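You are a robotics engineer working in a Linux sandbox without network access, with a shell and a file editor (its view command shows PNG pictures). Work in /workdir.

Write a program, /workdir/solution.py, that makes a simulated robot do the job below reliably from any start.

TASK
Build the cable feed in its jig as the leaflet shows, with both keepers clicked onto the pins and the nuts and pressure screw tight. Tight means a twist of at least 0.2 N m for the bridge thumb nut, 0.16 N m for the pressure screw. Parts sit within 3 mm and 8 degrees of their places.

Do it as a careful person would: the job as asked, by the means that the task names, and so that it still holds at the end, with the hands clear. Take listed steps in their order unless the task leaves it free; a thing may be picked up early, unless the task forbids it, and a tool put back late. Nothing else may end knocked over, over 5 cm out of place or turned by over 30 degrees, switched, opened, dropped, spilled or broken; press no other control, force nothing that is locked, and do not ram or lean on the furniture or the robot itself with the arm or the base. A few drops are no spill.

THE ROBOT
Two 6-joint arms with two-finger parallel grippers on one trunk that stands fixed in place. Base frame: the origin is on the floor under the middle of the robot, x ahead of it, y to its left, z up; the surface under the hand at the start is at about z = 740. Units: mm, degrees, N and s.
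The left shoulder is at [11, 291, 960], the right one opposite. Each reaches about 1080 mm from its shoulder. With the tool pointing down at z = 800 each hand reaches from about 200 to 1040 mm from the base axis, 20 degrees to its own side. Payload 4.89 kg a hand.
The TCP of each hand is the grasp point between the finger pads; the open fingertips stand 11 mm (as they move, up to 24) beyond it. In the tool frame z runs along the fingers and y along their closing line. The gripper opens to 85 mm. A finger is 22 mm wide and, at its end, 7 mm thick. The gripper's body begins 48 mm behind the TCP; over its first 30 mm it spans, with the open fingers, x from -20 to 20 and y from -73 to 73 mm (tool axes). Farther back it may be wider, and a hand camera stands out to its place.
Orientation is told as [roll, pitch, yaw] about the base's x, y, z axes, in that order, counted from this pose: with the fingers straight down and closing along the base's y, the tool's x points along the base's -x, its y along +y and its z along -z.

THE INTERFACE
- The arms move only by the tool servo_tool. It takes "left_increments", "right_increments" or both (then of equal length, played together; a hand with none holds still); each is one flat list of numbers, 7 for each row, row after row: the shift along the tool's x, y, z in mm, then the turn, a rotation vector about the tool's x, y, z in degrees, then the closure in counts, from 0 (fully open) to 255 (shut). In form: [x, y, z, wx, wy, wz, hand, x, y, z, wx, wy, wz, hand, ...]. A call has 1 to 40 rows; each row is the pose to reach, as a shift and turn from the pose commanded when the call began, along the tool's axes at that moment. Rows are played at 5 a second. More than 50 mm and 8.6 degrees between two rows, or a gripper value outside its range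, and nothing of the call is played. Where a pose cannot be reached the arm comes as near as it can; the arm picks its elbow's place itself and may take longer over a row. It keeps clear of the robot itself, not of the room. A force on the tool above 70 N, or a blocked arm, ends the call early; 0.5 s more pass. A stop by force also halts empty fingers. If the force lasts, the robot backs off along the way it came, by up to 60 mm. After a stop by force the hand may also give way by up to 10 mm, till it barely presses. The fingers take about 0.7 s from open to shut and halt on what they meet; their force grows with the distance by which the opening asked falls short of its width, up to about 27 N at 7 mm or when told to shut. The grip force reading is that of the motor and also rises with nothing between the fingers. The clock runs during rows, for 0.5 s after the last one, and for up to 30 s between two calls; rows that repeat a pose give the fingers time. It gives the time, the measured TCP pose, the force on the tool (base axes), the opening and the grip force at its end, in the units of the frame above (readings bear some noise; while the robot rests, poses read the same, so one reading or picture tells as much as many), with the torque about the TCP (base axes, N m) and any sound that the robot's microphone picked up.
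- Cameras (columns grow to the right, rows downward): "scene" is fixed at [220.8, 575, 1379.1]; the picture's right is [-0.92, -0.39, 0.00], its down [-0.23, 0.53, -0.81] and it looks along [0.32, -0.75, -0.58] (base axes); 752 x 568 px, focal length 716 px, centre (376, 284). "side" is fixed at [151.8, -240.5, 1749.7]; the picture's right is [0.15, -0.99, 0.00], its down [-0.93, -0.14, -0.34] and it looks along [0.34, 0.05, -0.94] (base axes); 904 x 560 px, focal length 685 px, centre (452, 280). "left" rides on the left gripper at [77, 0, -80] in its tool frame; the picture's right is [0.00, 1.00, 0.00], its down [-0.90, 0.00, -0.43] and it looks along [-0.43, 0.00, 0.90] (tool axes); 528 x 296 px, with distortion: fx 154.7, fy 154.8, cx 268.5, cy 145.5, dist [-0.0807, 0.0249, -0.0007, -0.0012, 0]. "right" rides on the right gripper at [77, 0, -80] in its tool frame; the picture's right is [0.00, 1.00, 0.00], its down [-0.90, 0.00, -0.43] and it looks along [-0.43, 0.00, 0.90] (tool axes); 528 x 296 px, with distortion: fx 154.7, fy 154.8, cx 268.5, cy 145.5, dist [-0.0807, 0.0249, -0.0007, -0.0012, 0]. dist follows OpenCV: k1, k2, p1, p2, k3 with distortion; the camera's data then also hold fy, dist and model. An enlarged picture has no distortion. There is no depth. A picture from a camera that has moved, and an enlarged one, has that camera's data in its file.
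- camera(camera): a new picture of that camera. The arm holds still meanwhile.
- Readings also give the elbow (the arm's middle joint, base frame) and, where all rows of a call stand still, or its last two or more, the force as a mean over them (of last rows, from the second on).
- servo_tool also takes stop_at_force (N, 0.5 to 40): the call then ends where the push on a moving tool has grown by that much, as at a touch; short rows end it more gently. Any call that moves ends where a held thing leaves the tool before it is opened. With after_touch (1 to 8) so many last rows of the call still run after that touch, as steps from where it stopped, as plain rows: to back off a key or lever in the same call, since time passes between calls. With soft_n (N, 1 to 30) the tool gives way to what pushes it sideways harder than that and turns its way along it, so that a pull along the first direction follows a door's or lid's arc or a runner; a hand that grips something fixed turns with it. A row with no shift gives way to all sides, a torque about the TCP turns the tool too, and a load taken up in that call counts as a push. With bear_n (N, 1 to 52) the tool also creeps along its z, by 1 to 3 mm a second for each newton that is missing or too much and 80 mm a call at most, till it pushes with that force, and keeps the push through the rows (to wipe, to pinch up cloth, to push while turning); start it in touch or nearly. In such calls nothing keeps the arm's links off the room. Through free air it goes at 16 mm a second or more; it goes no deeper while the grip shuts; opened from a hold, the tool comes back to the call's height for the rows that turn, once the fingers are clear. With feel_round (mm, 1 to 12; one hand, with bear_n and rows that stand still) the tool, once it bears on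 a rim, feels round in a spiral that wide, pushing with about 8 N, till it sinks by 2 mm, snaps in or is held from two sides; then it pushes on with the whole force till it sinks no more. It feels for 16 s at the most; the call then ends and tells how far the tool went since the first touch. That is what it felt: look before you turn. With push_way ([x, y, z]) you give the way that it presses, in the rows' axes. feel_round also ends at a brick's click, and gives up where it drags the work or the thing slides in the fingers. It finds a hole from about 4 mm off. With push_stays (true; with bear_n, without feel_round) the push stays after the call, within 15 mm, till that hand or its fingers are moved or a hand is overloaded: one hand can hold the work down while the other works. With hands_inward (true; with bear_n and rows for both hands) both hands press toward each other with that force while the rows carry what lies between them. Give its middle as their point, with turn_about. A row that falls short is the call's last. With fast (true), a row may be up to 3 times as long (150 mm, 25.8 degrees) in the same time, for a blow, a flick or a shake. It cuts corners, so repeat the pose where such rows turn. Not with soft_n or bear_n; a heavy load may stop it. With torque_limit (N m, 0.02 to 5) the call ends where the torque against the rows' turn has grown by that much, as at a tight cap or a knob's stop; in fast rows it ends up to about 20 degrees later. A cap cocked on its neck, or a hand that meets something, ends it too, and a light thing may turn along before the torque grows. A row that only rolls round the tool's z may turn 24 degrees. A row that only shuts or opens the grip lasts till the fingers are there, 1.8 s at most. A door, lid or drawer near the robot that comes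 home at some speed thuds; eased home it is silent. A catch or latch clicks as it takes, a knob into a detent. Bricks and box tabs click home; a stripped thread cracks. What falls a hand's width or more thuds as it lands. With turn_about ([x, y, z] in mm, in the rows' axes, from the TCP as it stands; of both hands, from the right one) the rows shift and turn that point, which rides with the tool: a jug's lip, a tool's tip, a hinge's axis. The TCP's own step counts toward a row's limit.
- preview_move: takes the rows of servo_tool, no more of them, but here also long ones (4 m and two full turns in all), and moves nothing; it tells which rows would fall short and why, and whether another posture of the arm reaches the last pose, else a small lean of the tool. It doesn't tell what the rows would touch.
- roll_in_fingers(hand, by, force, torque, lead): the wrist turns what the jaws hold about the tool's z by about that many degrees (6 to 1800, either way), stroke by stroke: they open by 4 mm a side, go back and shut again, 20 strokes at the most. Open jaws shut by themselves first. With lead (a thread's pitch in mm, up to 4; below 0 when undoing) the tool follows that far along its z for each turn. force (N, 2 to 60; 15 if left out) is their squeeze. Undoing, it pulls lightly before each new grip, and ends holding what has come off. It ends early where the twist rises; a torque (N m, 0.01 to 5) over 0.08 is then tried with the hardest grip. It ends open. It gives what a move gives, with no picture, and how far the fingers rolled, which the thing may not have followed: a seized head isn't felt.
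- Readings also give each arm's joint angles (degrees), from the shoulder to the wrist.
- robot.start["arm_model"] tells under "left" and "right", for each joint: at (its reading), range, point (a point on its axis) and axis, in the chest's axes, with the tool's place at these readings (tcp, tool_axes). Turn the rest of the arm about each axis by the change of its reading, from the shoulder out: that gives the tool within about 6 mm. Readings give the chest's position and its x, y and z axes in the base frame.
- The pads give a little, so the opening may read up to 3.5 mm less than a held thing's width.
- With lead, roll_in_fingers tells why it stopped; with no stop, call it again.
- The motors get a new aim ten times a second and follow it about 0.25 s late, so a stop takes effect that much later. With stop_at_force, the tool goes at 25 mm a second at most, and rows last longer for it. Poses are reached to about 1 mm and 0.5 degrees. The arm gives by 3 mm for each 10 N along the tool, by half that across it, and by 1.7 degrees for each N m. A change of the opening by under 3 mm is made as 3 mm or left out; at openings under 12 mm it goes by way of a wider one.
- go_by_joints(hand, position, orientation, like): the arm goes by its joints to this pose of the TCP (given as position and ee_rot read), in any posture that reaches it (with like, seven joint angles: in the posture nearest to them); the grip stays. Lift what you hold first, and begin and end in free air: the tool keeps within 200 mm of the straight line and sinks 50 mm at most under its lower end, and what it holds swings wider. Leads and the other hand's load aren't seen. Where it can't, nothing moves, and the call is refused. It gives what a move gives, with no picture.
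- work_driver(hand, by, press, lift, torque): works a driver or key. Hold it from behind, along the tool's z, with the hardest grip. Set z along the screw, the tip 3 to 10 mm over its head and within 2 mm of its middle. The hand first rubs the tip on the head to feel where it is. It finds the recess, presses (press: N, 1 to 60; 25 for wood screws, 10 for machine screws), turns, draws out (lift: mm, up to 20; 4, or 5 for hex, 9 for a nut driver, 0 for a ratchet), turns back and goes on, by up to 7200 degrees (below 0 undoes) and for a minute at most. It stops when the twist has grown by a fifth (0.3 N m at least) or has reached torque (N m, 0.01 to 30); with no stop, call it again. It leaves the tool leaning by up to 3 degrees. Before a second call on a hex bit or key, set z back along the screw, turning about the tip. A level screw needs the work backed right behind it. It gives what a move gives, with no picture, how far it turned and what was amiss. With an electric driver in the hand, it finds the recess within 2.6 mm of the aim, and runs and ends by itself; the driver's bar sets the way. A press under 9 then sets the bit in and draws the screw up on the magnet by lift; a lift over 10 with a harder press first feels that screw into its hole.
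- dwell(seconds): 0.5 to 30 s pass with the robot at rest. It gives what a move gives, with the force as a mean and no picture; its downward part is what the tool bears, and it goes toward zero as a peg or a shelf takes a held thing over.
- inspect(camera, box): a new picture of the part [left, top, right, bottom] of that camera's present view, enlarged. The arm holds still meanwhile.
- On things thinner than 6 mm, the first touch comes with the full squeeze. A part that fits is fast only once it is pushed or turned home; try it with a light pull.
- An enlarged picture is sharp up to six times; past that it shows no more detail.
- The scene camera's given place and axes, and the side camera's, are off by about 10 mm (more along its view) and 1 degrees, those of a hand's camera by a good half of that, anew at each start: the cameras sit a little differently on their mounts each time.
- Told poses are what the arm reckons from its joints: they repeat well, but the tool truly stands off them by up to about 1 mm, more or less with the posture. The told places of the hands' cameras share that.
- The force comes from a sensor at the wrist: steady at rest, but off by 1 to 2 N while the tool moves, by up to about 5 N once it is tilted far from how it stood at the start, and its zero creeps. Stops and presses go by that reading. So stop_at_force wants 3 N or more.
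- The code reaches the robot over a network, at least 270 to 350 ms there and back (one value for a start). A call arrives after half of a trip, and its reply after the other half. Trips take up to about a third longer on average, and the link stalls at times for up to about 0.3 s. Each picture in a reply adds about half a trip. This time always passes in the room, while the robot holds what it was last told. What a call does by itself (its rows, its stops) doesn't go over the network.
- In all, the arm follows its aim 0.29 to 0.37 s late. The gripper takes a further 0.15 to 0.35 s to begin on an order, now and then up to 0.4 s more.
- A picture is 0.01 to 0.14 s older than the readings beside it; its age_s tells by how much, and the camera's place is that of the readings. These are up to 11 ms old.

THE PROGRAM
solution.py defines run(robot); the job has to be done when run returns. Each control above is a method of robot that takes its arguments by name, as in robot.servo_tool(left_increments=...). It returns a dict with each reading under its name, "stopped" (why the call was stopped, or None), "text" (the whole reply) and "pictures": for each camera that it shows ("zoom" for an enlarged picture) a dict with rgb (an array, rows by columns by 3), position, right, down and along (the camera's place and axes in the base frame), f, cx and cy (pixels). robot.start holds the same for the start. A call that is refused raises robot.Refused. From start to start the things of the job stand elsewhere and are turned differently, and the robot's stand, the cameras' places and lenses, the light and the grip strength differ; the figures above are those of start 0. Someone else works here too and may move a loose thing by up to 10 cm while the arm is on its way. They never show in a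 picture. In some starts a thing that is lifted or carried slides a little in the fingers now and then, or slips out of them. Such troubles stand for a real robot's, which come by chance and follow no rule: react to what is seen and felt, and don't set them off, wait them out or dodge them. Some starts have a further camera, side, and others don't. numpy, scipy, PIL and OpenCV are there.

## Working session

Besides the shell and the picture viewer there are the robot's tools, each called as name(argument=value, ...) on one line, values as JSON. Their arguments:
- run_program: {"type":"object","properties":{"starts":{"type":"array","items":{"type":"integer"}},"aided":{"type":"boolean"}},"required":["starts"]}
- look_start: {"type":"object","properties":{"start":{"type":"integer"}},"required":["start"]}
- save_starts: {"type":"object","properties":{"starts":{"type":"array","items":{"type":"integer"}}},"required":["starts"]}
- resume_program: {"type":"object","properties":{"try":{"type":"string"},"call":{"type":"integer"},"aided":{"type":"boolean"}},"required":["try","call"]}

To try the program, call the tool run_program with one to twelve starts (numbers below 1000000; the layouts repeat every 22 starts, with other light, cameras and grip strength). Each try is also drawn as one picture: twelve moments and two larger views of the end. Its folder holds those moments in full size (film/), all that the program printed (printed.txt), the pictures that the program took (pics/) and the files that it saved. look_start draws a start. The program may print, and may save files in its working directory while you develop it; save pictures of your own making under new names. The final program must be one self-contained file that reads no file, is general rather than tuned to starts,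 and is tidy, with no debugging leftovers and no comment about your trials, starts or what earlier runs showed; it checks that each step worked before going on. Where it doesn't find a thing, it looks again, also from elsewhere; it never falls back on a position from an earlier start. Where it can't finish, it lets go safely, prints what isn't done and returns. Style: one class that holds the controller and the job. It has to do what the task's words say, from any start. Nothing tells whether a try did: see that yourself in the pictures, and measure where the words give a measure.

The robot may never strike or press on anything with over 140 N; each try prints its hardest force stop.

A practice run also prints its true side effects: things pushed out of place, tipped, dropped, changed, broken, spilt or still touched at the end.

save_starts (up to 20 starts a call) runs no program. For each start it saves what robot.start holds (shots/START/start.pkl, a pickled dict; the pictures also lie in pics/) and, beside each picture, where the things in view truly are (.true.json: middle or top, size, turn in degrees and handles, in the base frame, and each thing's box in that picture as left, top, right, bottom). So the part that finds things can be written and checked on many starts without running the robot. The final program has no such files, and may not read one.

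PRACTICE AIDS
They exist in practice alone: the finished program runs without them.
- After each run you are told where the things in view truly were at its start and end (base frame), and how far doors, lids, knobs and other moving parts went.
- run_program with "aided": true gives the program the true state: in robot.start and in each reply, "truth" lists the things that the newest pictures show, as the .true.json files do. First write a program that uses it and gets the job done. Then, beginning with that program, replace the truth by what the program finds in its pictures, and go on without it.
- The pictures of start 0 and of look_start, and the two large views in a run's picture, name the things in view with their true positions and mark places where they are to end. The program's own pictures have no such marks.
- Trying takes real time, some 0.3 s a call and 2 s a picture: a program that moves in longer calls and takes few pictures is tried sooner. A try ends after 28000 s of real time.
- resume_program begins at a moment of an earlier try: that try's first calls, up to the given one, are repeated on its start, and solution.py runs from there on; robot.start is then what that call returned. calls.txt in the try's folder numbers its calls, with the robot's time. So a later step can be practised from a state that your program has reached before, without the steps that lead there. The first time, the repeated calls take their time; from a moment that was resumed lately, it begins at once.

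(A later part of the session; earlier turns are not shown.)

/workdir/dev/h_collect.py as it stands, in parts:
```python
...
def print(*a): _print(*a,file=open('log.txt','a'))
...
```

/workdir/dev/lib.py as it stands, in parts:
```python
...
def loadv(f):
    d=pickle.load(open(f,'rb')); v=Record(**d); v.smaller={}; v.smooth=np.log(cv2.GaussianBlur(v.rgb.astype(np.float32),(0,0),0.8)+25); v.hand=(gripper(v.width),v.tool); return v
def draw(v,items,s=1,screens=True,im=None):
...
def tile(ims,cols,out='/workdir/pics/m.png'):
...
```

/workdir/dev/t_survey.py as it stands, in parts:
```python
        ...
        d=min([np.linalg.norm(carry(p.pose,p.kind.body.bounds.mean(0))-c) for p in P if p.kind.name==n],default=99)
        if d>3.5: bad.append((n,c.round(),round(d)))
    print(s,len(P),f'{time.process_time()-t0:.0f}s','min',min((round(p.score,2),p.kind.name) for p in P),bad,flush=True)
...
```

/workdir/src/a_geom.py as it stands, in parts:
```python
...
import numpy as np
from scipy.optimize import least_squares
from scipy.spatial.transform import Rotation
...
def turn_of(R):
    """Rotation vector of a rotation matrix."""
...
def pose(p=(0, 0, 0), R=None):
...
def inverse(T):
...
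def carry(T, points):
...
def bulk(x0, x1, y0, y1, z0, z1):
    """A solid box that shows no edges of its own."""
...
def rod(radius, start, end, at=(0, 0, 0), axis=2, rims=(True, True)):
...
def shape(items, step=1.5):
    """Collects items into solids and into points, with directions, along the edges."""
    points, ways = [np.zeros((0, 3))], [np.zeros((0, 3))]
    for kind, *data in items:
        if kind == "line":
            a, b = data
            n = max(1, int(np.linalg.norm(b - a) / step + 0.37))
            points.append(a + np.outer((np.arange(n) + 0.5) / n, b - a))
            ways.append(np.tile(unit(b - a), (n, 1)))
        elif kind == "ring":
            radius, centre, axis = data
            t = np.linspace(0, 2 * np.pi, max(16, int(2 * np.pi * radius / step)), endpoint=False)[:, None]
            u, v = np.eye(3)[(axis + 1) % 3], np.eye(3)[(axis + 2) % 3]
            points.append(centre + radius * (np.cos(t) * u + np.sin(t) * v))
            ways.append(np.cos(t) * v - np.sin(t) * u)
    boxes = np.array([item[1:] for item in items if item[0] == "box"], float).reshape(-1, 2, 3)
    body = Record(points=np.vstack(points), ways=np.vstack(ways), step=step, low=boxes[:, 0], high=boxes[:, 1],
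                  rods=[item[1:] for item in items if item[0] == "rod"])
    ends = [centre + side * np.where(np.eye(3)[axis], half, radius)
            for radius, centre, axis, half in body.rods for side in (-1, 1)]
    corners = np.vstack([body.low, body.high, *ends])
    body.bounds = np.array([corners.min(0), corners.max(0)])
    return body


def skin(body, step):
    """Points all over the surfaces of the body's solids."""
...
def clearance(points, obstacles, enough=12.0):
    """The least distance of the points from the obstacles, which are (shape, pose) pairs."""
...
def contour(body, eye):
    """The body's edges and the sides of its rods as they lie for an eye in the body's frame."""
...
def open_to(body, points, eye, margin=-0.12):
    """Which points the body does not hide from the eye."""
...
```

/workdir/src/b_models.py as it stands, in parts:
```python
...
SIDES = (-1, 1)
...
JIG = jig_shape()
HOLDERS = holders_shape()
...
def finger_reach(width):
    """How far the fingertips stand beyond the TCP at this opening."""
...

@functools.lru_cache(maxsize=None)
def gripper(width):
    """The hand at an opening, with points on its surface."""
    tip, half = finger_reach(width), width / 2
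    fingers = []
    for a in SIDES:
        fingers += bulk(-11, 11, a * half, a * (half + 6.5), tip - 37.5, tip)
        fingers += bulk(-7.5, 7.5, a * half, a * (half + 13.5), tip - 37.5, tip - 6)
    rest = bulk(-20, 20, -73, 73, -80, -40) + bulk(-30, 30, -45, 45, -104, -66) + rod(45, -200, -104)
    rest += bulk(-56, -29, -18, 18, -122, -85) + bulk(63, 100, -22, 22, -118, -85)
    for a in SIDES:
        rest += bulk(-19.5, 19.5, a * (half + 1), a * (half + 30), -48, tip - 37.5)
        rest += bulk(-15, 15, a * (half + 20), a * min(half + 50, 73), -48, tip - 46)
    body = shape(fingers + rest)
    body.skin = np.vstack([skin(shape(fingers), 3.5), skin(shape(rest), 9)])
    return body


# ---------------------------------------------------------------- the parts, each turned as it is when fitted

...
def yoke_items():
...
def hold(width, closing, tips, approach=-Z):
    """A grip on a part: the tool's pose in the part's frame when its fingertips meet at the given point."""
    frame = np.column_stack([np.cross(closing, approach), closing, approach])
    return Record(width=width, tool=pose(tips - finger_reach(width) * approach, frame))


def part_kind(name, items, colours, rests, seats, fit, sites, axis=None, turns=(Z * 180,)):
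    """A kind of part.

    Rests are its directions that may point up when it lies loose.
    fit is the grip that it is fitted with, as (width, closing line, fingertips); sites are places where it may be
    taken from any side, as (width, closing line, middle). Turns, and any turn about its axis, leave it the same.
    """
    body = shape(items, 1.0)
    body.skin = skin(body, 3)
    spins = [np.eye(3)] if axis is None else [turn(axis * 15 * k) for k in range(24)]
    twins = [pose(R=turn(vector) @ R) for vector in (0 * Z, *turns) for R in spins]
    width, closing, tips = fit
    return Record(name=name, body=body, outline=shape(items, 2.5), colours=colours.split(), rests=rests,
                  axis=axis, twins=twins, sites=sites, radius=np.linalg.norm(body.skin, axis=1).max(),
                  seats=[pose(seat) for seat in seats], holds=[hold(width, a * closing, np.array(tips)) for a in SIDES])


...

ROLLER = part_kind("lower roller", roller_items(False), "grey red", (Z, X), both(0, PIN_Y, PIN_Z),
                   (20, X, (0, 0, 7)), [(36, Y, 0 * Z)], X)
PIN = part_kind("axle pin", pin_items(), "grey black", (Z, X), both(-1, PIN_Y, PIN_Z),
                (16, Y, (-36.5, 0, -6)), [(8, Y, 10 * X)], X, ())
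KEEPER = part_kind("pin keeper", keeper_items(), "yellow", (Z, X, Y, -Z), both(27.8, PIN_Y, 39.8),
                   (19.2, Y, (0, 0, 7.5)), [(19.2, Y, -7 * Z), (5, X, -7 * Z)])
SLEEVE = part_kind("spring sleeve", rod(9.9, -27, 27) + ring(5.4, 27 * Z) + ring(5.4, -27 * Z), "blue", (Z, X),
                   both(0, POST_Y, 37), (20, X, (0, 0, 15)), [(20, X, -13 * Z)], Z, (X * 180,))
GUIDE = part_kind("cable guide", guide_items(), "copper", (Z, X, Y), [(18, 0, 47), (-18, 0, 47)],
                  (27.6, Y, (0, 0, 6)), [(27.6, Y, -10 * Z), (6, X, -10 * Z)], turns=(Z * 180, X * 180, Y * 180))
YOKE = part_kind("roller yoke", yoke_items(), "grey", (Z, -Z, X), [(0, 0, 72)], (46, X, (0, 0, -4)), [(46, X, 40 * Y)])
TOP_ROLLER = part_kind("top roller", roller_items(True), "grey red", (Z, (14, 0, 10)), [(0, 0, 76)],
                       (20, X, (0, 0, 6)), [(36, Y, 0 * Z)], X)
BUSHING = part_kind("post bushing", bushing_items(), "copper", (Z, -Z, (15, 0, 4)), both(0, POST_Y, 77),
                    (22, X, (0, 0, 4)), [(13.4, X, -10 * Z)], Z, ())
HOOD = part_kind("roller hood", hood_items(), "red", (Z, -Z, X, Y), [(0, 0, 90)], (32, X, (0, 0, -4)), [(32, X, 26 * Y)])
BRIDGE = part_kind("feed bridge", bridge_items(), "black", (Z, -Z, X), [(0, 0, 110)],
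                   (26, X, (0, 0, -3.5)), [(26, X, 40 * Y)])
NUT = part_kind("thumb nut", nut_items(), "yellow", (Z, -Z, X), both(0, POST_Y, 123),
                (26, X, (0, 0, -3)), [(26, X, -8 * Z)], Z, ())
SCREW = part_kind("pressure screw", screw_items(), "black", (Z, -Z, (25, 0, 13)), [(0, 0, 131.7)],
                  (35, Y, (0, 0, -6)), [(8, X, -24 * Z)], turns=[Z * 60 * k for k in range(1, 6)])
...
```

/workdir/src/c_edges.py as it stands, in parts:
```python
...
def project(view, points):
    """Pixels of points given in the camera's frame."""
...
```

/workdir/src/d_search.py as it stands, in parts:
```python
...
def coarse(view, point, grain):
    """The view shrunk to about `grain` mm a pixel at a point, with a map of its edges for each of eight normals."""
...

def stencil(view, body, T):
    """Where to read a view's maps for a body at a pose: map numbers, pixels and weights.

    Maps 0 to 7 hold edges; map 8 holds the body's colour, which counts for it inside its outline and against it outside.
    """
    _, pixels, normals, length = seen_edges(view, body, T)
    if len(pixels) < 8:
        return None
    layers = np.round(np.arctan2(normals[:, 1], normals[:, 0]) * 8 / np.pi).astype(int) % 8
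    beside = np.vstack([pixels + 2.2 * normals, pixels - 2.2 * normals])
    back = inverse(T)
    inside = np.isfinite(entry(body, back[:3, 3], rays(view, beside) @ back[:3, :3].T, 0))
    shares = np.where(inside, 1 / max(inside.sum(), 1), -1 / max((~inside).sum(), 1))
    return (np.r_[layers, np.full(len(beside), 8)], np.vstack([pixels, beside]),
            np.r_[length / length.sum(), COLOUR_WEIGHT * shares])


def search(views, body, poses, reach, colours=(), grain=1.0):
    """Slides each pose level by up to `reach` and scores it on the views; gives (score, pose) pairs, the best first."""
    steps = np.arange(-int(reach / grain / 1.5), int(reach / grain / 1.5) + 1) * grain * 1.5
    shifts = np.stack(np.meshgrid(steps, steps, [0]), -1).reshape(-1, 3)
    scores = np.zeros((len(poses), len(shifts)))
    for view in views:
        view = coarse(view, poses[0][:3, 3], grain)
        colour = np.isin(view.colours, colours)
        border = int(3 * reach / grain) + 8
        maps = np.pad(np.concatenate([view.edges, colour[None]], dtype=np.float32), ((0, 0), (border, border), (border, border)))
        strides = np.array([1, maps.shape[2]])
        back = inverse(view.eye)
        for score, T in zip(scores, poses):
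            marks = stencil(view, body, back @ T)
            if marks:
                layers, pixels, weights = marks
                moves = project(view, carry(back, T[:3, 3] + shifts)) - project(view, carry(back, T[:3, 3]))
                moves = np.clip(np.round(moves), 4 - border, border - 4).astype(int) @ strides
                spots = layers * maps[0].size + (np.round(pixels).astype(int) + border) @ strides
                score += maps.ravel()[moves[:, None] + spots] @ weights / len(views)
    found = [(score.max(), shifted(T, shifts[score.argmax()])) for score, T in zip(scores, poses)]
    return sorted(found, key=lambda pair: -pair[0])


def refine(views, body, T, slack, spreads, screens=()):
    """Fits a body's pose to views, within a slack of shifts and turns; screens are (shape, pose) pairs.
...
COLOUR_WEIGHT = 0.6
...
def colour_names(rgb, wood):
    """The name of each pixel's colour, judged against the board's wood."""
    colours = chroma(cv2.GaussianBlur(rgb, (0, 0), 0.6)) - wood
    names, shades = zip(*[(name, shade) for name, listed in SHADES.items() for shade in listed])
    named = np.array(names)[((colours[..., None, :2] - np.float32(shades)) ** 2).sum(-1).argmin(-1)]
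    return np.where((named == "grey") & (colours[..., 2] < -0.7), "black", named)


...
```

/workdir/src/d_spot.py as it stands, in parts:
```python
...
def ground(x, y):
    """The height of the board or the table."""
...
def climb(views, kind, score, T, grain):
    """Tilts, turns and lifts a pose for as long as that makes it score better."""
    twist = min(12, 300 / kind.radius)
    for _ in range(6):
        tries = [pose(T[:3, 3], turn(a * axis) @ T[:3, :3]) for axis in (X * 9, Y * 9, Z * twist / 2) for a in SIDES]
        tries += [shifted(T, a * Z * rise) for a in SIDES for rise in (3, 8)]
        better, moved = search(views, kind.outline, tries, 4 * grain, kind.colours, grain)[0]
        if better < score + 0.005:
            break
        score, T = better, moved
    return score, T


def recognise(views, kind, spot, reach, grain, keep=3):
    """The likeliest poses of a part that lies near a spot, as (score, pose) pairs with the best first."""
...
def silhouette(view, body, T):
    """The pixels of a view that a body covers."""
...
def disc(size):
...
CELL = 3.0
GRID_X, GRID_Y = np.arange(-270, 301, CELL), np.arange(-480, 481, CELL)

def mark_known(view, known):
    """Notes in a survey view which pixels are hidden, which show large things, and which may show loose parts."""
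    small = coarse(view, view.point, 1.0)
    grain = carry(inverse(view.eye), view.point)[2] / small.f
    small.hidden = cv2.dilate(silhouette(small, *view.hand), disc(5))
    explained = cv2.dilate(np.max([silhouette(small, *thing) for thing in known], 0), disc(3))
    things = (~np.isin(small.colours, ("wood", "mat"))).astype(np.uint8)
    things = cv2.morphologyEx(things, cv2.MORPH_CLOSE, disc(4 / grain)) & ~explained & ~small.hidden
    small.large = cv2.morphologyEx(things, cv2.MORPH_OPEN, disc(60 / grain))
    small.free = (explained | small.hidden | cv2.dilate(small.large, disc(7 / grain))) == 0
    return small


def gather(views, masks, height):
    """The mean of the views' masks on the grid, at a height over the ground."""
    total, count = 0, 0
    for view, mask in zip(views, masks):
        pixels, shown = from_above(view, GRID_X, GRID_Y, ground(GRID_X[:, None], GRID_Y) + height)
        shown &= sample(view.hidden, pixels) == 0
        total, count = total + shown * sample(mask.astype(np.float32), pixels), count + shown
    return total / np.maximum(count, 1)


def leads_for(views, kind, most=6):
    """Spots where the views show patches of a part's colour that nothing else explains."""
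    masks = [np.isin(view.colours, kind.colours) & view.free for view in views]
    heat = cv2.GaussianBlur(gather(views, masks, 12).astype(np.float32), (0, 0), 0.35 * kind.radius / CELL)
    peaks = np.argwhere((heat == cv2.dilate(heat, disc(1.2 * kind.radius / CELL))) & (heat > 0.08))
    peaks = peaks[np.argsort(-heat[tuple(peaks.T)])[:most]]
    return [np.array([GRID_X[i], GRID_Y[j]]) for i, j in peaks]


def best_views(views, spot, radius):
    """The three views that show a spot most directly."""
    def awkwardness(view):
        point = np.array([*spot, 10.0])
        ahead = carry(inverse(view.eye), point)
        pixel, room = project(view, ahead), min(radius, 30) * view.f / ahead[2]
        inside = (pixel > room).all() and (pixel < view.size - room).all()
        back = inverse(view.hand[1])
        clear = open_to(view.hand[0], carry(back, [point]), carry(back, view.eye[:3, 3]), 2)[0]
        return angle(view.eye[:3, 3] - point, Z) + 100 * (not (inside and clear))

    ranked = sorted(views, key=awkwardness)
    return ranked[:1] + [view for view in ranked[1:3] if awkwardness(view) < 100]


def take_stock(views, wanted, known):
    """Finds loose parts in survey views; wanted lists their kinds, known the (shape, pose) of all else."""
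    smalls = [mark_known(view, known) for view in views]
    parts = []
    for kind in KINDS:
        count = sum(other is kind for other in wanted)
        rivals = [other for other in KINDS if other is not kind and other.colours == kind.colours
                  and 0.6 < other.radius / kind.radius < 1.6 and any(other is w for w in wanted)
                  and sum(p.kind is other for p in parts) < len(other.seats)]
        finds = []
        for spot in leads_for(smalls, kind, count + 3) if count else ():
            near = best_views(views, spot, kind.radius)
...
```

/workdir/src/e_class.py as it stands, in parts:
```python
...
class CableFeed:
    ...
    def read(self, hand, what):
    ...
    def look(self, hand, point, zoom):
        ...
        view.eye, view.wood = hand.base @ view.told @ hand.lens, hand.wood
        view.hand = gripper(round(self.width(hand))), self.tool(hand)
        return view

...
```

View /workdir/pics/m.png

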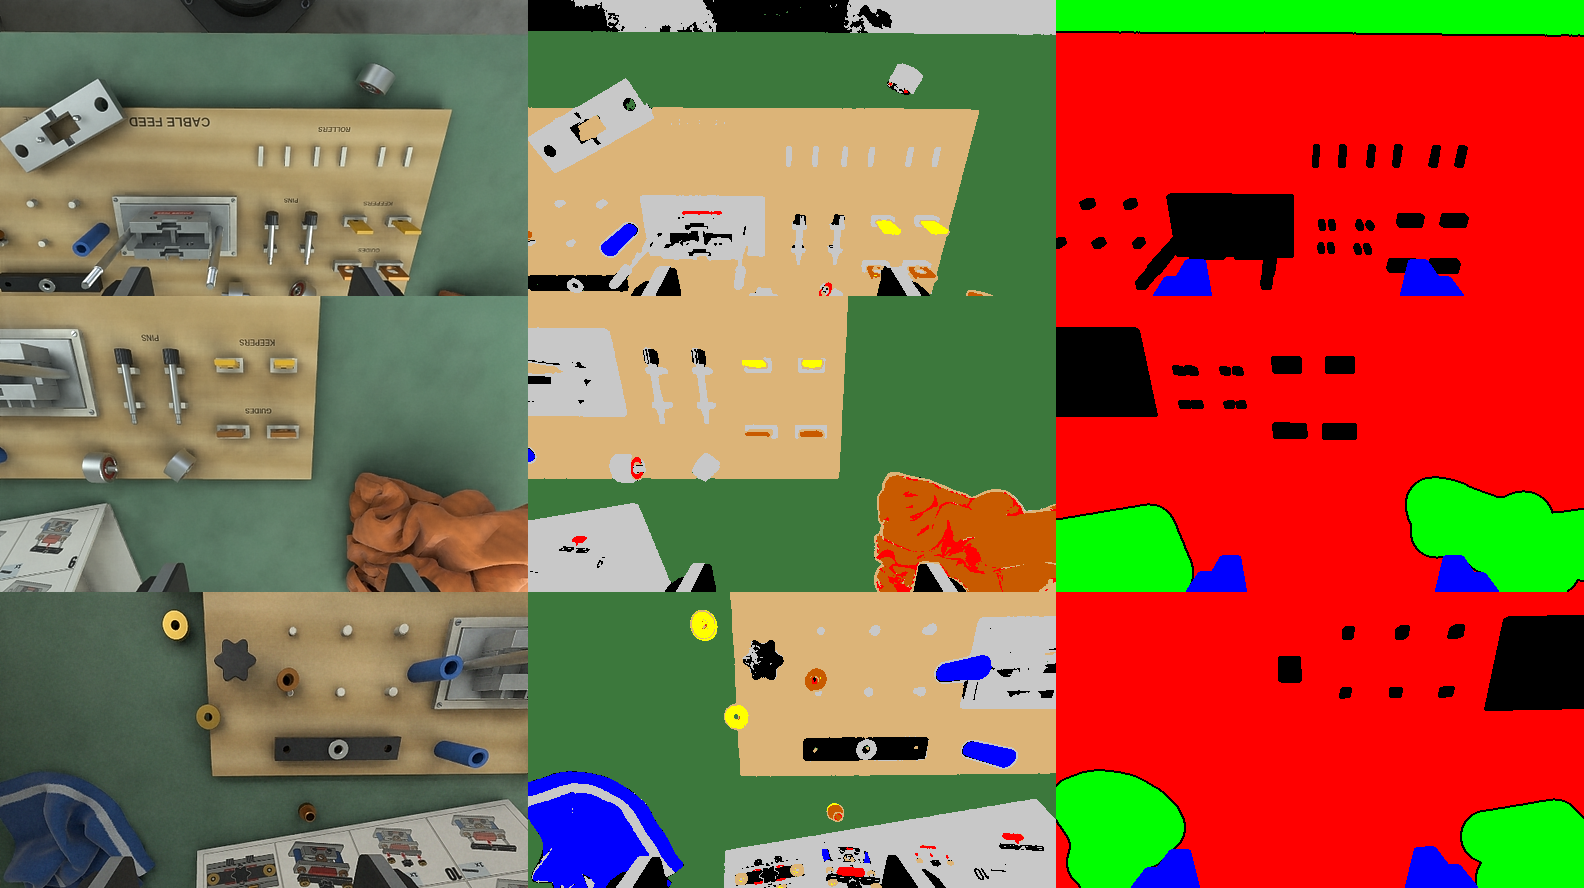

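```bash
cd /workdir && python3 - <<'E'
s=open('/workdir/src/d_spot.py').read()
a=s.index('def mark_known'); b=s.index('def gather')
s=s[:a]+'''def erase(views, body, T, colours):
    """Strikes a known thing's colours out of the survey views."""
    for view in views:
        view.free &= (cv2.dilate(silhouette(view, body, T), disc(5)) == 0) | ~np.isin(view.colours, colours)


'''+s[b:]
a=s.index('def leads_for'); b=s.index('def best_views')
s=s[:a]+'''def keep_out(views):
    """The cells of the grid that are taken by large things beside the board, or lie beyond the table."""
    taken = gather(views, [~np.isin(view.colours, ("wood", "mat")) for view in views], 0, 1.0) > 0.5
    taken = (taken & (ground(GRID_X[:, None], GRID_Y) < 0)).astype(np.uint8)
    taken = binary_fill_holes(cv2.morphologyEx(taken, cv2.MORPH_CLOSE, disc(3))).astype(np.uint8)
    large = cv2.morphologyEx(taken, cv2.MORPH_OPEN, disc(60 / CELL))
    return cv2.dilate(large, disc(30 / CELL)) & taken


def leads_for(views, kind, barred, most):
    """Spots where the views show patches of a part's colours that nothing else explains."""
    heat = gather(views, [np.isin(view.colours, kind.colours) & view.free for view in views], 12)
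    heat = cv2.GaussianBlur((heat * (barred == 0)).astype(np.float32), (0, 0), 0.35 * kind.radius / CELL)
    peaks = np.argwhere((heat == cv2.dilate(heat, disc(1.2 * kind.radius / CELL))) & (heat > 0.06))
    peaks = peaks[np.argsort(-heat[tuple(peaks.T)])[:most]]
    return [np.array([GRID_X[i], GRID_Y[j]]) for i, j in peaks]


'''+s[b:]
s=s.replace('''def gather(views, masks, height):
    """The mean of the views' masks on the grid, at a height over the ground."""''','''def gather(views, masks, height, unseen=0.0):
    """The mean of the views' masks on the grid, at a height over the ground."""''').replace("    return total / np.maximum(count, 1)\n","    return np.where(count > 0, total / np.maximum(count, 1), unseen)\n")
a=s.index('def take_stock')
s=s[:a]+'''def take_stock(views, wanted, fitted):
    """Finds the wanted kinds of loose parts in survey views; gives them and the cells that large things take."""
    smalls = [coarse(view, view.point, 1.0) for view in views]
    for small, view in zip(smalls, views):
        small.hidden = cv2.dilate(silhouette(small, *view.hand), disc(5))
        small.free = small.hidden == 0
    erase(smalls, JIG, np.eye(4), ("grey", "black", "red"))
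    erase(smalls, HOLDERS, np.eye(4), ("grey",))
    for part in fitted:
        erase(smalls, part.kind.body, part.pose, part.kind.colours + ["grey", "black"])
    taken = keep_out(smalls)
    barred, parts = cv2.dilate(taken, disc(5)), []
    for group in LOOKALIKES:
        missing = [kind for kind in wanted if any(kind is other for other in group)]
        kinds, finds = [kind for kind in group if any(kind is other for other in missing)], []
        for spot in leads_for(smalls, kinds[0], barred, len(missing) + 2) if kinds else ():
            near = best_views(views, spot, kinds[0].radius)
            fits = [recognise(near, kind, spot, 8 + 0.25 * kind.radius, 1.2, 2)[0] for kind in kinds]
            top = max(score for score, _ in fits)
            finds += [Record(kind=kind, pose=T, score=score, rank=score + 3 * (score - top))
                      for kind, (score, T) in zip(kinds, fits)]
        for find in sorted(finds, key=lambda find: -find.rank):
            print("   ", find.kind.name, find.pose[:3, 3].round(), round(find.score, 2)) if VERBOSE else 0  # DEV
            needed = [i for i, kind in enumerate(missing) if kind is find.kind]
            others = [(part.kind.body, part.pose) for part in parts]
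            if needed and find.score > 0.55 and clearance(carry(find.pose, find.kind.body.skin[::5]), others) > -4:
                parts.append(find)
                del missing[needed[0]]
                erase(smalls, find.kind.body, find.pose, find.kind.colours + ["grey", "black"])
    return parts, taken
VERBOSE = False  # DEV
'''
open('/workdir/src/d_spot.py','w').write(s)
s=open('/workdir/src/b_models.py').read()
s=s[:s.index('KINDS =')]+'''LOOKALIKES = ((BRIDGE,), (YOKE,), (SCREW,), (HOOD,), (SLEEVE,), (ROLLER, TOP_ROLLER), (PIN,), (NUT, KEEPER), (BUSHING, GUIDE))
KINDS = [kind for group in LOOKALIKES for kind in group]
'''
s=s.replace('"grey red"','"grey black red"').replace('yoke_items(), "grey",','yoke_items(), "grey black",')
s=s.replace('return Record(name=name, body=body,','return Thing(name=name, body=body,')
open('/workdir/src/b_models.py','w').write(s.replace('return Thing(','return Record('))
E
sed -i 's/(colours\[..., 2\] < -0.7)/(colours[..., 2] < -0.55)/' src/d_search.py
sed -i 's/^from scipy.optimize import least_squares/from scipy.ndimage import binary_fill_holes\nfrom scipy.optimize import least_squares/' src/a_geom.py
sed -i 's/P=take_stock(V,ALL,.*/P,tk=take_stock(V,ALL,[])/; s/if d>3.5/if d>4.5/' dev/t_survey.py
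export OMP_NUM_THREADS=1 OPENBLAS_NUM_THREADS=1; python3 dev/t_survey.py 0 1 3 4 9 > /tmp/a.txt & python3 dev/t_survey.py 13 15 16 19 20; wait; cat /tmp/a.txt
```

```text
13 17 14s min (np.float64(0.74), 'post bushing') [('axle pin', array([ 14., 125.,  13.]), 99), ('spring sleeve', array([ -10., -216.,   27.]), 6), ('axle pin', array([ 14., 175.,  13.]), 99), ('spring sleeve', array([ -82., -257.,   27.]), 9), ('post bushing', array([ 171., -258.,   -5.]), 255)]
15 19 14s min (np.float64(0.67), 'axle pin') [('lower roller', array([-173.,   81.,    1.]), 9), ('cable guide', array([ 60., 235.,  17.]), 16), ('lower roller', array([-121.,  213.,   18.]), 8), ('axle pin', array([ 14., 175.,  13.]), 7), ('cable guide', array([ 60., 293.,  17.]), 6), ('roller yoke', array([-103., -160.,   12.]), 9), ('top roller', array([-146.,  316.,   18.]), 8)]
16 18 22s min (np.float64(0.79), 'axle pin') [('lower roller', array([-182.,   71.,    1.]), 6), ('axle pin', array([ 14., 175.,  13.]), 51), ('feed bridge', array([  85., -185.,   13.]), 9)]
19 19 17s min (np.float64(0.69), 'axle pin') [('lower roller', array([-180.,   63.,   -7.]), 9), ('cable guide', array([ 60., 235.,  17.]), 15), ('feed bridge', array([  85., -185.,   13.]), 6)]
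20 19 10s min (np.float64(0.55), 'axle pin') [('axle pin', array([ 14., 175.,  13.]), 51), ('spring sleeve', array([-69., -57.,  27.]), 7), ('roller yoke', array([-103., -160.,   12.]), 7), ('feed bridge', array([  85., -185.,   13.]), 7)]
0 19 23s min (np.float64(0.76), 'axle pin') [('axle pin', array([ 14., 175.,  13.]), 51)]
1 17 12s min (np.float64(0.74), 'top roller') [('axle pin', array([ 14., 125.,  13.]), 99), ('axle pin', array([ 14., 175.,  13.]), 99), ('spring sleeve', array([  91., -299.,   27.]), 26), ('post bushing', array([ -52., -351.,   -5.]), 8), ('roller hood', array([-131., -347.,    0.]), 7), ('feed bridge', array([  85., -185.,   13.]), 10), ('thumb nut', array([ -49., -250.,    8.]), 8)]
3 18 11s min (np.float64(0.58), 'axle pin') [('spring sleeve', array([-129., -250.,   27.]), 17), ('post bushing', array([ -60., -180.,   12.]), 5), ('axle pin', array([ 14., 175.,  13.]), 51), ('post bushing', array([-126., -203.,   12.]), 8), ('roller hood', array([-126., -360.,   -7.]), 8), ('feed bridge', array([  85., -185.,   13.]), 10), ('pin keeper', array([-10., 235.,  19.]), 7), ('thumb nut', array([ -53., -277.,    8.]), 6)]
4 19 11s min (np.float64(0.59), 'axle pin') [('axle pin', array([ 14., 175.,  13.]), 49), ('spring sleeve', array([  58., -285.,   27.]), 5), ('roller hood', array([ -87., -345.,    5.]), 5), ('feed bridge', array([  85., -185.,   13.]), 7), ('thumb nut', array([ -47., -196.,    8.]), 12)]
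9 18 19s min (np.float64(0.74), 'axle pin') [('lower roller', array([-219.,   97.,    1.]), 375), ('axle pin', array([ 14., 175.,  13.]), 51), ('feed bridge', array([  85., -185.,   13.]), 6)]
```

```bash
cd /workdir && export OMP_NUM_THREADS=1 OPENBLAS_NUM_THREADS=1; python3 dev/t_survey.py 3 | awk '{printf "%s;", $0} END {print ""}' | sed 's/  */ /g'
```

```text
 feed bridge [ 86. -183. 5.] 1.11; feed bridge [ -2. -295. 5.] 0.34; feed bridge [-121. -79. 13.] 0.33; roller yoke [-123. -67. 11.] 1.05; roller yoke [-124. -67. 9.] 0.98; roller yoke [278. 92. 6.] 0.52; pressure screw [ -4. -299. 32.] 1.29; pressure screw [-17. 124. 7.] 0.31; pressure screw [-17. 174. 7.] 0.29; roller hood [-126. -358. 1.] 1.13; spring sleeve [-119. -149. 24.] 1.27; spring sleeve [-129. -247. 10.] 1.17; spring sleeve [ 172. -478. -32.] 0.74; spring sleeve [ 227. -439. -7.] 0.59; lower roller [-74. 238. 18.] 0.95; lower roller [-110. 73. 15.] 0.9; top roller [118. 202. 18.] 0.82; lower roller [ -6. 174. 21.] 0.52; top roller [ -2. 176. 37.] 0.51; lower roller [118. 202. 18.] 0.7; top roller [-112. 75. 21.] 0.73; top roller [-74. 238. 18.] 0.77; lower roller [263. 126. 1.] 0.11; top roller [272. 130. 2.] 0.1; axle pin [ 14. 124. 11.] 0.58; axle pin [ -0. 170. 5.] 0.45; axle pin [ 289. -365. -9.] 0.27; axle pin [287. 112. -9.] 0.23; thumb nut [119. -95. -9.] 1.23; thumb nut [ -56. -278. 3.] 1.23; pin keeper [-11. 294. 20.] 0.85; pin keeper [ -9. 235. 26.] 0.85; thumb nut [ -7. 292. 16.] 0.69; thumb nut [ -7. 233. 16.] 0.67; pin keeper [107. -70. 38.] 0.81; pin keeper [ -45. -281. 20.] 0.7; post bushing [-126. -201. 4.] 1.2; post bushing [ -58. -184. 9.] 1.15; cable guide [ 61. 293. 20.] 0.86; cable guide [ 62. 233. 17.] 0.83; cable guide [113. 404. 32.] 0.66; post bushing [271. 401. -4.] 0.52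; cable guide [269. 405. -0.] 0.42; post bushing [121. 398. -2.] 0.53; cable guide [ -60. -180. 17.] 0.67; post bushing [ 64. 232. 13.] 0.43; post bushing [ 73. 298. 10.] 0.44; cable guide [-122. -190. -11.] 0.68;3 18 12s min (np.float64(0.58), 'axle pin') [('spring sleeve', array([-129., -250., 27.]), 17), ('post bushing', array([ -60., -180., 12.]), 5), ('axle pin', array([ 14., 175., 13.]), 51), ('post bushing', array([-126., -203., 12.]), 8), ('roller hood', array([-126., -360., -7.]), 8), ('feed bridge', array([ 85., -185., 13.]), 10), ('pin keeper', array([-10., 235., 19.]), 7), ('thumb nut', array([ -53., -277., 8.]), 6)];
```

View /workdir/pics/m.png

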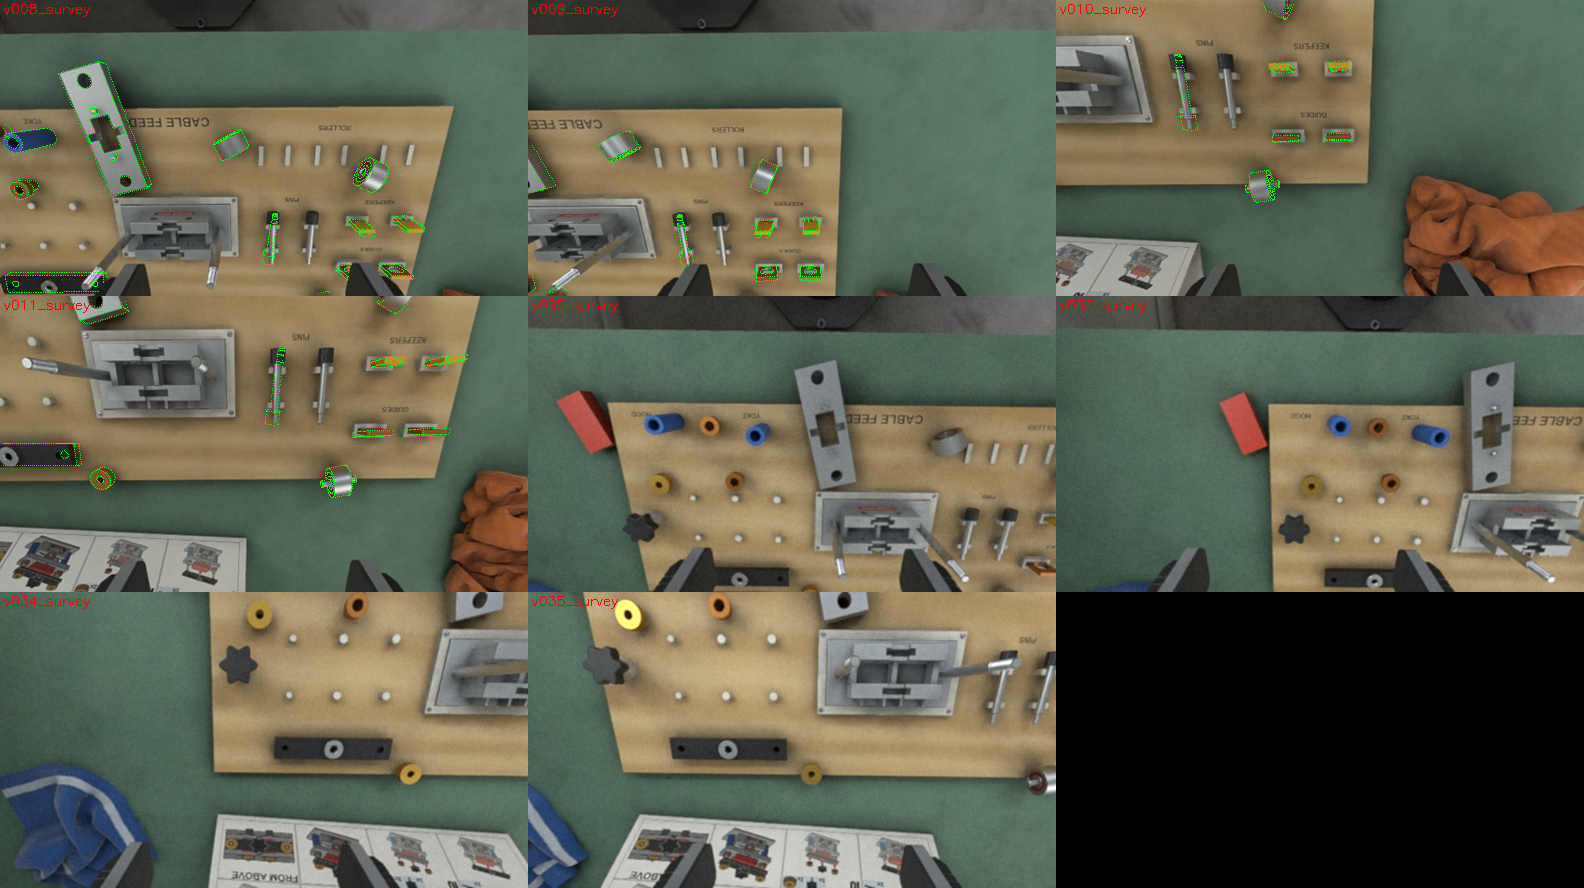

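```bash
cd /workdir && python3 - <<'E'
s=open('/workdir/src/b_models.py').read()
a=s.index('@functools.lru_cache'); b=s.index('# ---------------------------------------------------------------- the parts')
s=s[:a]+'''@functools.lru_cache(maxsize=None)
def gripper(width):
    """The hand at an opening: its whole body with points on its surface, and the jaws that its camera sees."""
    tip, half = finger_reach(width), width / 2
    fingers, links = [], []
    for a in SIDES:
        fingers += bulk(-11, 11, a * half, a * (half + 6.5), tip - 37.5, tip)
        fingers += bulk(-7.5, 7.5, a * half, a * (half + 13.5), tip - 37.5, tip - 6)
        links += bulk(-19.5, 19.5, a * (half + 1), a * (half + 30), -48, tip - 37.5)
        links += bulk(-15, 15, a * (half + 20), a * min(half + 50, 73), -48, tip - 46)
    rest = bulk(-20, 20, -73, 73, -80, -48) + bulk(-30, 30, -45, 45, -104, -66) + rod(45, -200, -104)
    rest += bulk(-56, -29, -18, 18, -122, -85) + bulk(63, 100, -22, 22, -118, -85)
    body = shape(fingers + links + rest)
    body.skin = np.vstack([skin(shape(fingers), 3.5), skin(shape(links + rest), 9)])
    body.jaws = shape(fingers + links)
    return body


'''+s[b:]
open('/workdir/src/b_models.py','w').write(s)
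E
sed -i 's/view.hand = gripper(round(self.width(hand))), /view.hand = gripper(round(self.width(hand))).jaws, /' src/e_class.py; sed -i 's/v.hand=(gripper(v.width),/v.hand=(gripper(v.width).jaws,/' dev/lib.py
sed -i 's/recognise(near, kind, spot, 8 + 0.25 \* kind.radius, 1.2, 2)/recognise(near, kind, spot, 8 + 0.35 * kind.radius, 1.2, 2)/' src/d_spot.py
export OMP_NUM_THREADS=1 OPENBLAS_NUM_THREADS=1; python3 dev/t_survey.py 0 1 3 4 9 > /tmp/a.txt & python3 dev/t_survey.py 13 15 16 19 20; wait; cat /tmp/a.txt
```

```text
13 19 25s min (np.float64(0.75), 'axle pin') [('post bushing', array([ 171., -258.,   -5.]), 257)]
15 19 21s min (np.float64(0.57), 'axle pin') [('axle pin', array([ 14., 175.,  13.]), 6), ('feed bridge', array([  85., -185.,   13.]), 9), ('pin keeper', array([-10., 235.,  19.]), 9)]
16 19 29s min (np.float64(0.69), 'axle pin') [('lower roller', array([-182.,   71.,    1.]), 6), ('feed bridge', array([  85., -185.,   13.]), 10)]
19 19 28s min (np.float64(0.76), 'axle pin') [('feed bridge', array([  85., -185.,   13.]), 6)]
20 19 20s min (np.float64(0.76), 'axle pin') [('roller hood', array([ -71., -358.,    2.]), 8)]
0 19 31s min (np.float64(0.76), 'axle pin') [('axle pin', array([ 14., 175.,  13.]), 51)]
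1 19 23s min (np.float64(0.73), 'top roller') [('roller hood', array([-131., -347.,    0.]), 7), ('feed bridge', array([  85., -185.,   13.]), 6)]
3 19 22s min (np.float64(0.56), 'axle pin') [('feed bridge', array([  85., -185.,   13.]), 7), ('pin keeper', array([-10., 235.,  19.]), 7)]
4 19 23s min (np.float64(0.72), 'axle pin') [('roller yoke', array([-103., -160.,   12.]), 9), ('feed bridge', array([  85., -185.,   13.]), 7)]
9 18 23s min (np.float64(0.64), 'axle pin') [('lower roller', array([-219.,   97.,    1.]), 375), ('axle pin', array([ 14., 175.,  13.]), 51), ('feed bridge', array([  85., -185.,   13.]), 6)]
```

```bash
cd /workdir && python3 - <<'E'
s=open('/workdir/src/d_search.py').read()
s=s.replace('''def stencil(view, body, T):
    """Where to read a view's maps for a body at a pose: map numbers, pixels and weights.
''','''def stencil(view, body, T):
    """Where to read a view's maps for a body at a pose: map numbers, pixels, weights and a score to begin with.
''')
s=s.replace('''    return (np.r_[layers, np.full(len(beside), 8)], np.vstack([pixels, beside]),
            np.r_[length / length.sum(), COLOUR_WEIGHT * shares])''','''    plenty = (length.sum() / body.usual) ** 0.6
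    return (np.r_[layers, np.full(len(beside), 8)], np.vstack([pixels, beside]),
            np.r_[plenty * length / length.sum(), COLOUR_WEIGHT * shares], 0.2 * (1 - plenty))''')
s=s.replace("layers, pixels, weights = marks","layers, pixels, weights, base = marks").replace("score += maps.ravel()[moves[:, None] + spots] @ weights / len(views)","score += (base + maps.ravel()[moves[:, None] + spots] @ weights) / len(views)")
open('/workdir/src/d_search.py','w').write(s)
s=open('/workdir/src/a_geom.py').read()
s=s.replace('''    body.bounds = np.array([corners.min(0), corners.max(0)])
''','''    body.bounds = np.array([corners.min(0), corners.max(0)])
    eye = np.array([-100.0, 60, 300])
    body.usual = 0.85 * open_to(body, contour(body, eye)[0], eye).sum()
''')
open('/workdir/src/a_geom.py','w').write(s)
s=open('/workdir/src/d_spot.py').read()
s=s.replace('''        score, T = better, moved
    return score, T
''','''        score, T = better, moved
    T, _ = refine(views, kind.body, T, [8, 8, 8, 15, 15, 15], grain * np.array([3, 2, 1.5, 1]))
    return search(views, kind.outline, [T], 0, kind.colours, grain)[0]
''').replace('"""Tilts, turns and lifts a pose for as long as that makes it score better."""','"""Tilts, turns and lifts a pose for as long as that makes it score better, then fits its edges."""')
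s=s.replace('''    large = cv2.morphologyEx(taken, cv2.MORPH_OPEN, disc(60 / CELL))
    return cv2.dilate(large, disc(30 / CELL)) & taken''','''    return cv2.morphologyEx(taken, cv2.MORPH_OPEN, disc(54 / CELL))''').replace("cv2.dilate(taken, disc(5)), []","cv2.dilate(taken, disc(3)), []").replace("1.2, 2)[0] for kind","1.2, 3)[0] for kind")
open('/workdir/src/d_spot.py','w').write(s)
E
export OMP_NUM_THREADS=1 OPENBLAS_NUM_THREADS=1; python3 dev/t_survey.py 0 1 3 4 9 > /tmp/a.txt & python3 dev/t_survey.py 13 15 16 19 20; wait; cat /tmp/a.txt
```

```text
13 18 29s min (np.float64(0.55), 'cable guide') [('lower roller', array([66., 72., 18.]), 236), ('axle pin', array([ 14., 125.,  13.]), 234), ('cable guide', array([ 60., 235.,  17.]), 58), ('axle pin', array([ 14., 175.,  13.]), 259)]
15 17 31s min (np.float64(0.63), 'cable guide') [('cable guide', array([ 60., 235.,  17.]), 535), ('axle pin', array([ 14., 175.,  13.]), 50), ('cable guide', array([ 60., 293.,  17.]), 593), ('feed bridge', array([  85., -185.,   13.]), 5)]
16 18 32s min (np.float64(0.76), 'axle pin') [('cable guide', array([ 60., 293.,  17.]), 59), ('feed bridge', array([  85., -185.,   13.]), 5)]
19 18 36s min (np.float64(0.65), 'axle pin') [('axle pin', array([ 14., 125.,  13.]), 50), ('cable guide', array([ 60., 235.,  17.]), 57), ('feed bridge', array([  85., -185.,   13.]), 5)]
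20 19 30s min (np.float64(0.58), 'axle pin') [('axle pin', array([ 14., 125.,  13.]), 230), ('cable guide', array([ 60., 235.,  17.]), 58), ('axle pin', array([ 14., 175.,  13.]), 252), ('roller hood', array([ -71., -358.,    2.]), 9), ('feed bridge', array([  85., -185.,   13.]), 5)]
0 18 39s min (np.float64(0.59), 'axle pin') [('cable guide', array([ 60., 235.,  17.]), 289), ('axle pin', array([ 14., 175.,  13.]), 50), ('cable guide', array([ 60., 293.,  17.]), 257)]
1 18 35s min (np.float64(0.62), 'axle pin') [('axle pin', array([ 14., 125.,  13.]), 50), ('cable guide', array([ 60., 235.,  17.]), 58), ('feed bridge', array([  85., -185.,   13.]), 7)]
3 17 30s min (np.float64(0.55), 'axle pin') [('axle pin', array([ 14., 125.,  13.]), 51), ('cable guide', array([ 60., 235.,  17.]), 99), ('cable guide', array([ 60., 293.,  17.]), 99), ('feed bridge', array([  85., -185.,   13.]), 6)]
4 18 29s min (np.float64(0.61), 'axle pin') [('axle pin', array([ 14., 125.,  13.]), 51), ('cable guide', array([ 60., 293.,  17.]), 58), ('feed bridge', array([  85., -185.,   13.]), 5)]
9 19 33s min (np.float64(0.56), 'cable guide') [('axle pin', array([ 14., 175.,  13.]), 50), ('cable guide', array([ 60., 293.,  17.]), 59)]
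```

```bash
cd /workdir && cat > dev/t4.py <<'E'
from lib import *
s=sys.argv[1]
V=[loadv(f) for f in sorted(glob.glob(f'runs/011_start{s}/v*_survey.pkl'))]
ims=[]
for kind,p in((PIN,(14,125,13)),(GUIDE,(60,235,17)),(BRIDGE,(85,-185,11))):
    T=pose(p); near=best_views(V,np.array(p[:2]),kind.radius)
    print(kind.name,kind.outline.usual,[v.name for v in near],'true',search(near,kind.outline,[T],0,kind.colours,1.2)[0][0],'edges only',search(near,kind.outline,[T],0,(),1.2)[0][0])
    R=recognise(near,kind,np.array(p[:2]),15,1.2)
    for sc,U in R: print('  ',round(sc,2),U[:3,3],turn_of(U))
    for v in near:
        c=project(v,carry(inverse(v.eye),p)).astype(int)*4; im=np.pad(draw(v,[(kind.outline,T),(kind.outline,R[0][1],(0,0,255))],4),((150,150),(250,250),(0,0)))
        ims.append(im[c[1]:c[1]+300,c[0]:c[0]+500])
tile(ims,3)
E
python3 dev/t4.py 3
```

```text
axle pin 108.8 ['v011_survey', 'v010_survey', 'v008_survey'] true 0.7504178602850532 edges only 0.3315293171640829
   0.75 [ 14.44 124.88  12.67] [-0.   -0.75  0.31]
   0.57 [ 12.25 120.63   6.47] [ -26.04    0.02 -178.05]
   0.44 [ -6.49 120.91  39.12] [  9.52 -99.13  -8.18]
cable guide 84.14999999999999 ['v010_survey', 'v011_survey', 'v009_survey'] true 0.6922944562537803 edges only 0.39686121666626184
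   0.86 [ 61.01 235.4   19.44] [-12.84   3.13 179.47]
   0.86 [ 61.01 235.4   19.45] [-2.61 -8.18 -0.1 ]
   0.71 [ 61.72 237.95  13.91] [83.81 -5.73  7.23]
feed bridge 244.79999999999998 ['v035_survey', 'v034_survey'] true 0.9840988548297855 edges only 0.527658108076539
   1.11 [  84.94 -185.56    9.35] [ -0.02 171.9    1.1 ]
   1.08 [  84.89 -185.43    9.84] [ 0.51 -6.96 -0.03]
   0.77 [  78.   -185.47    1.58] [-117.65    0.42 -135.86]
```

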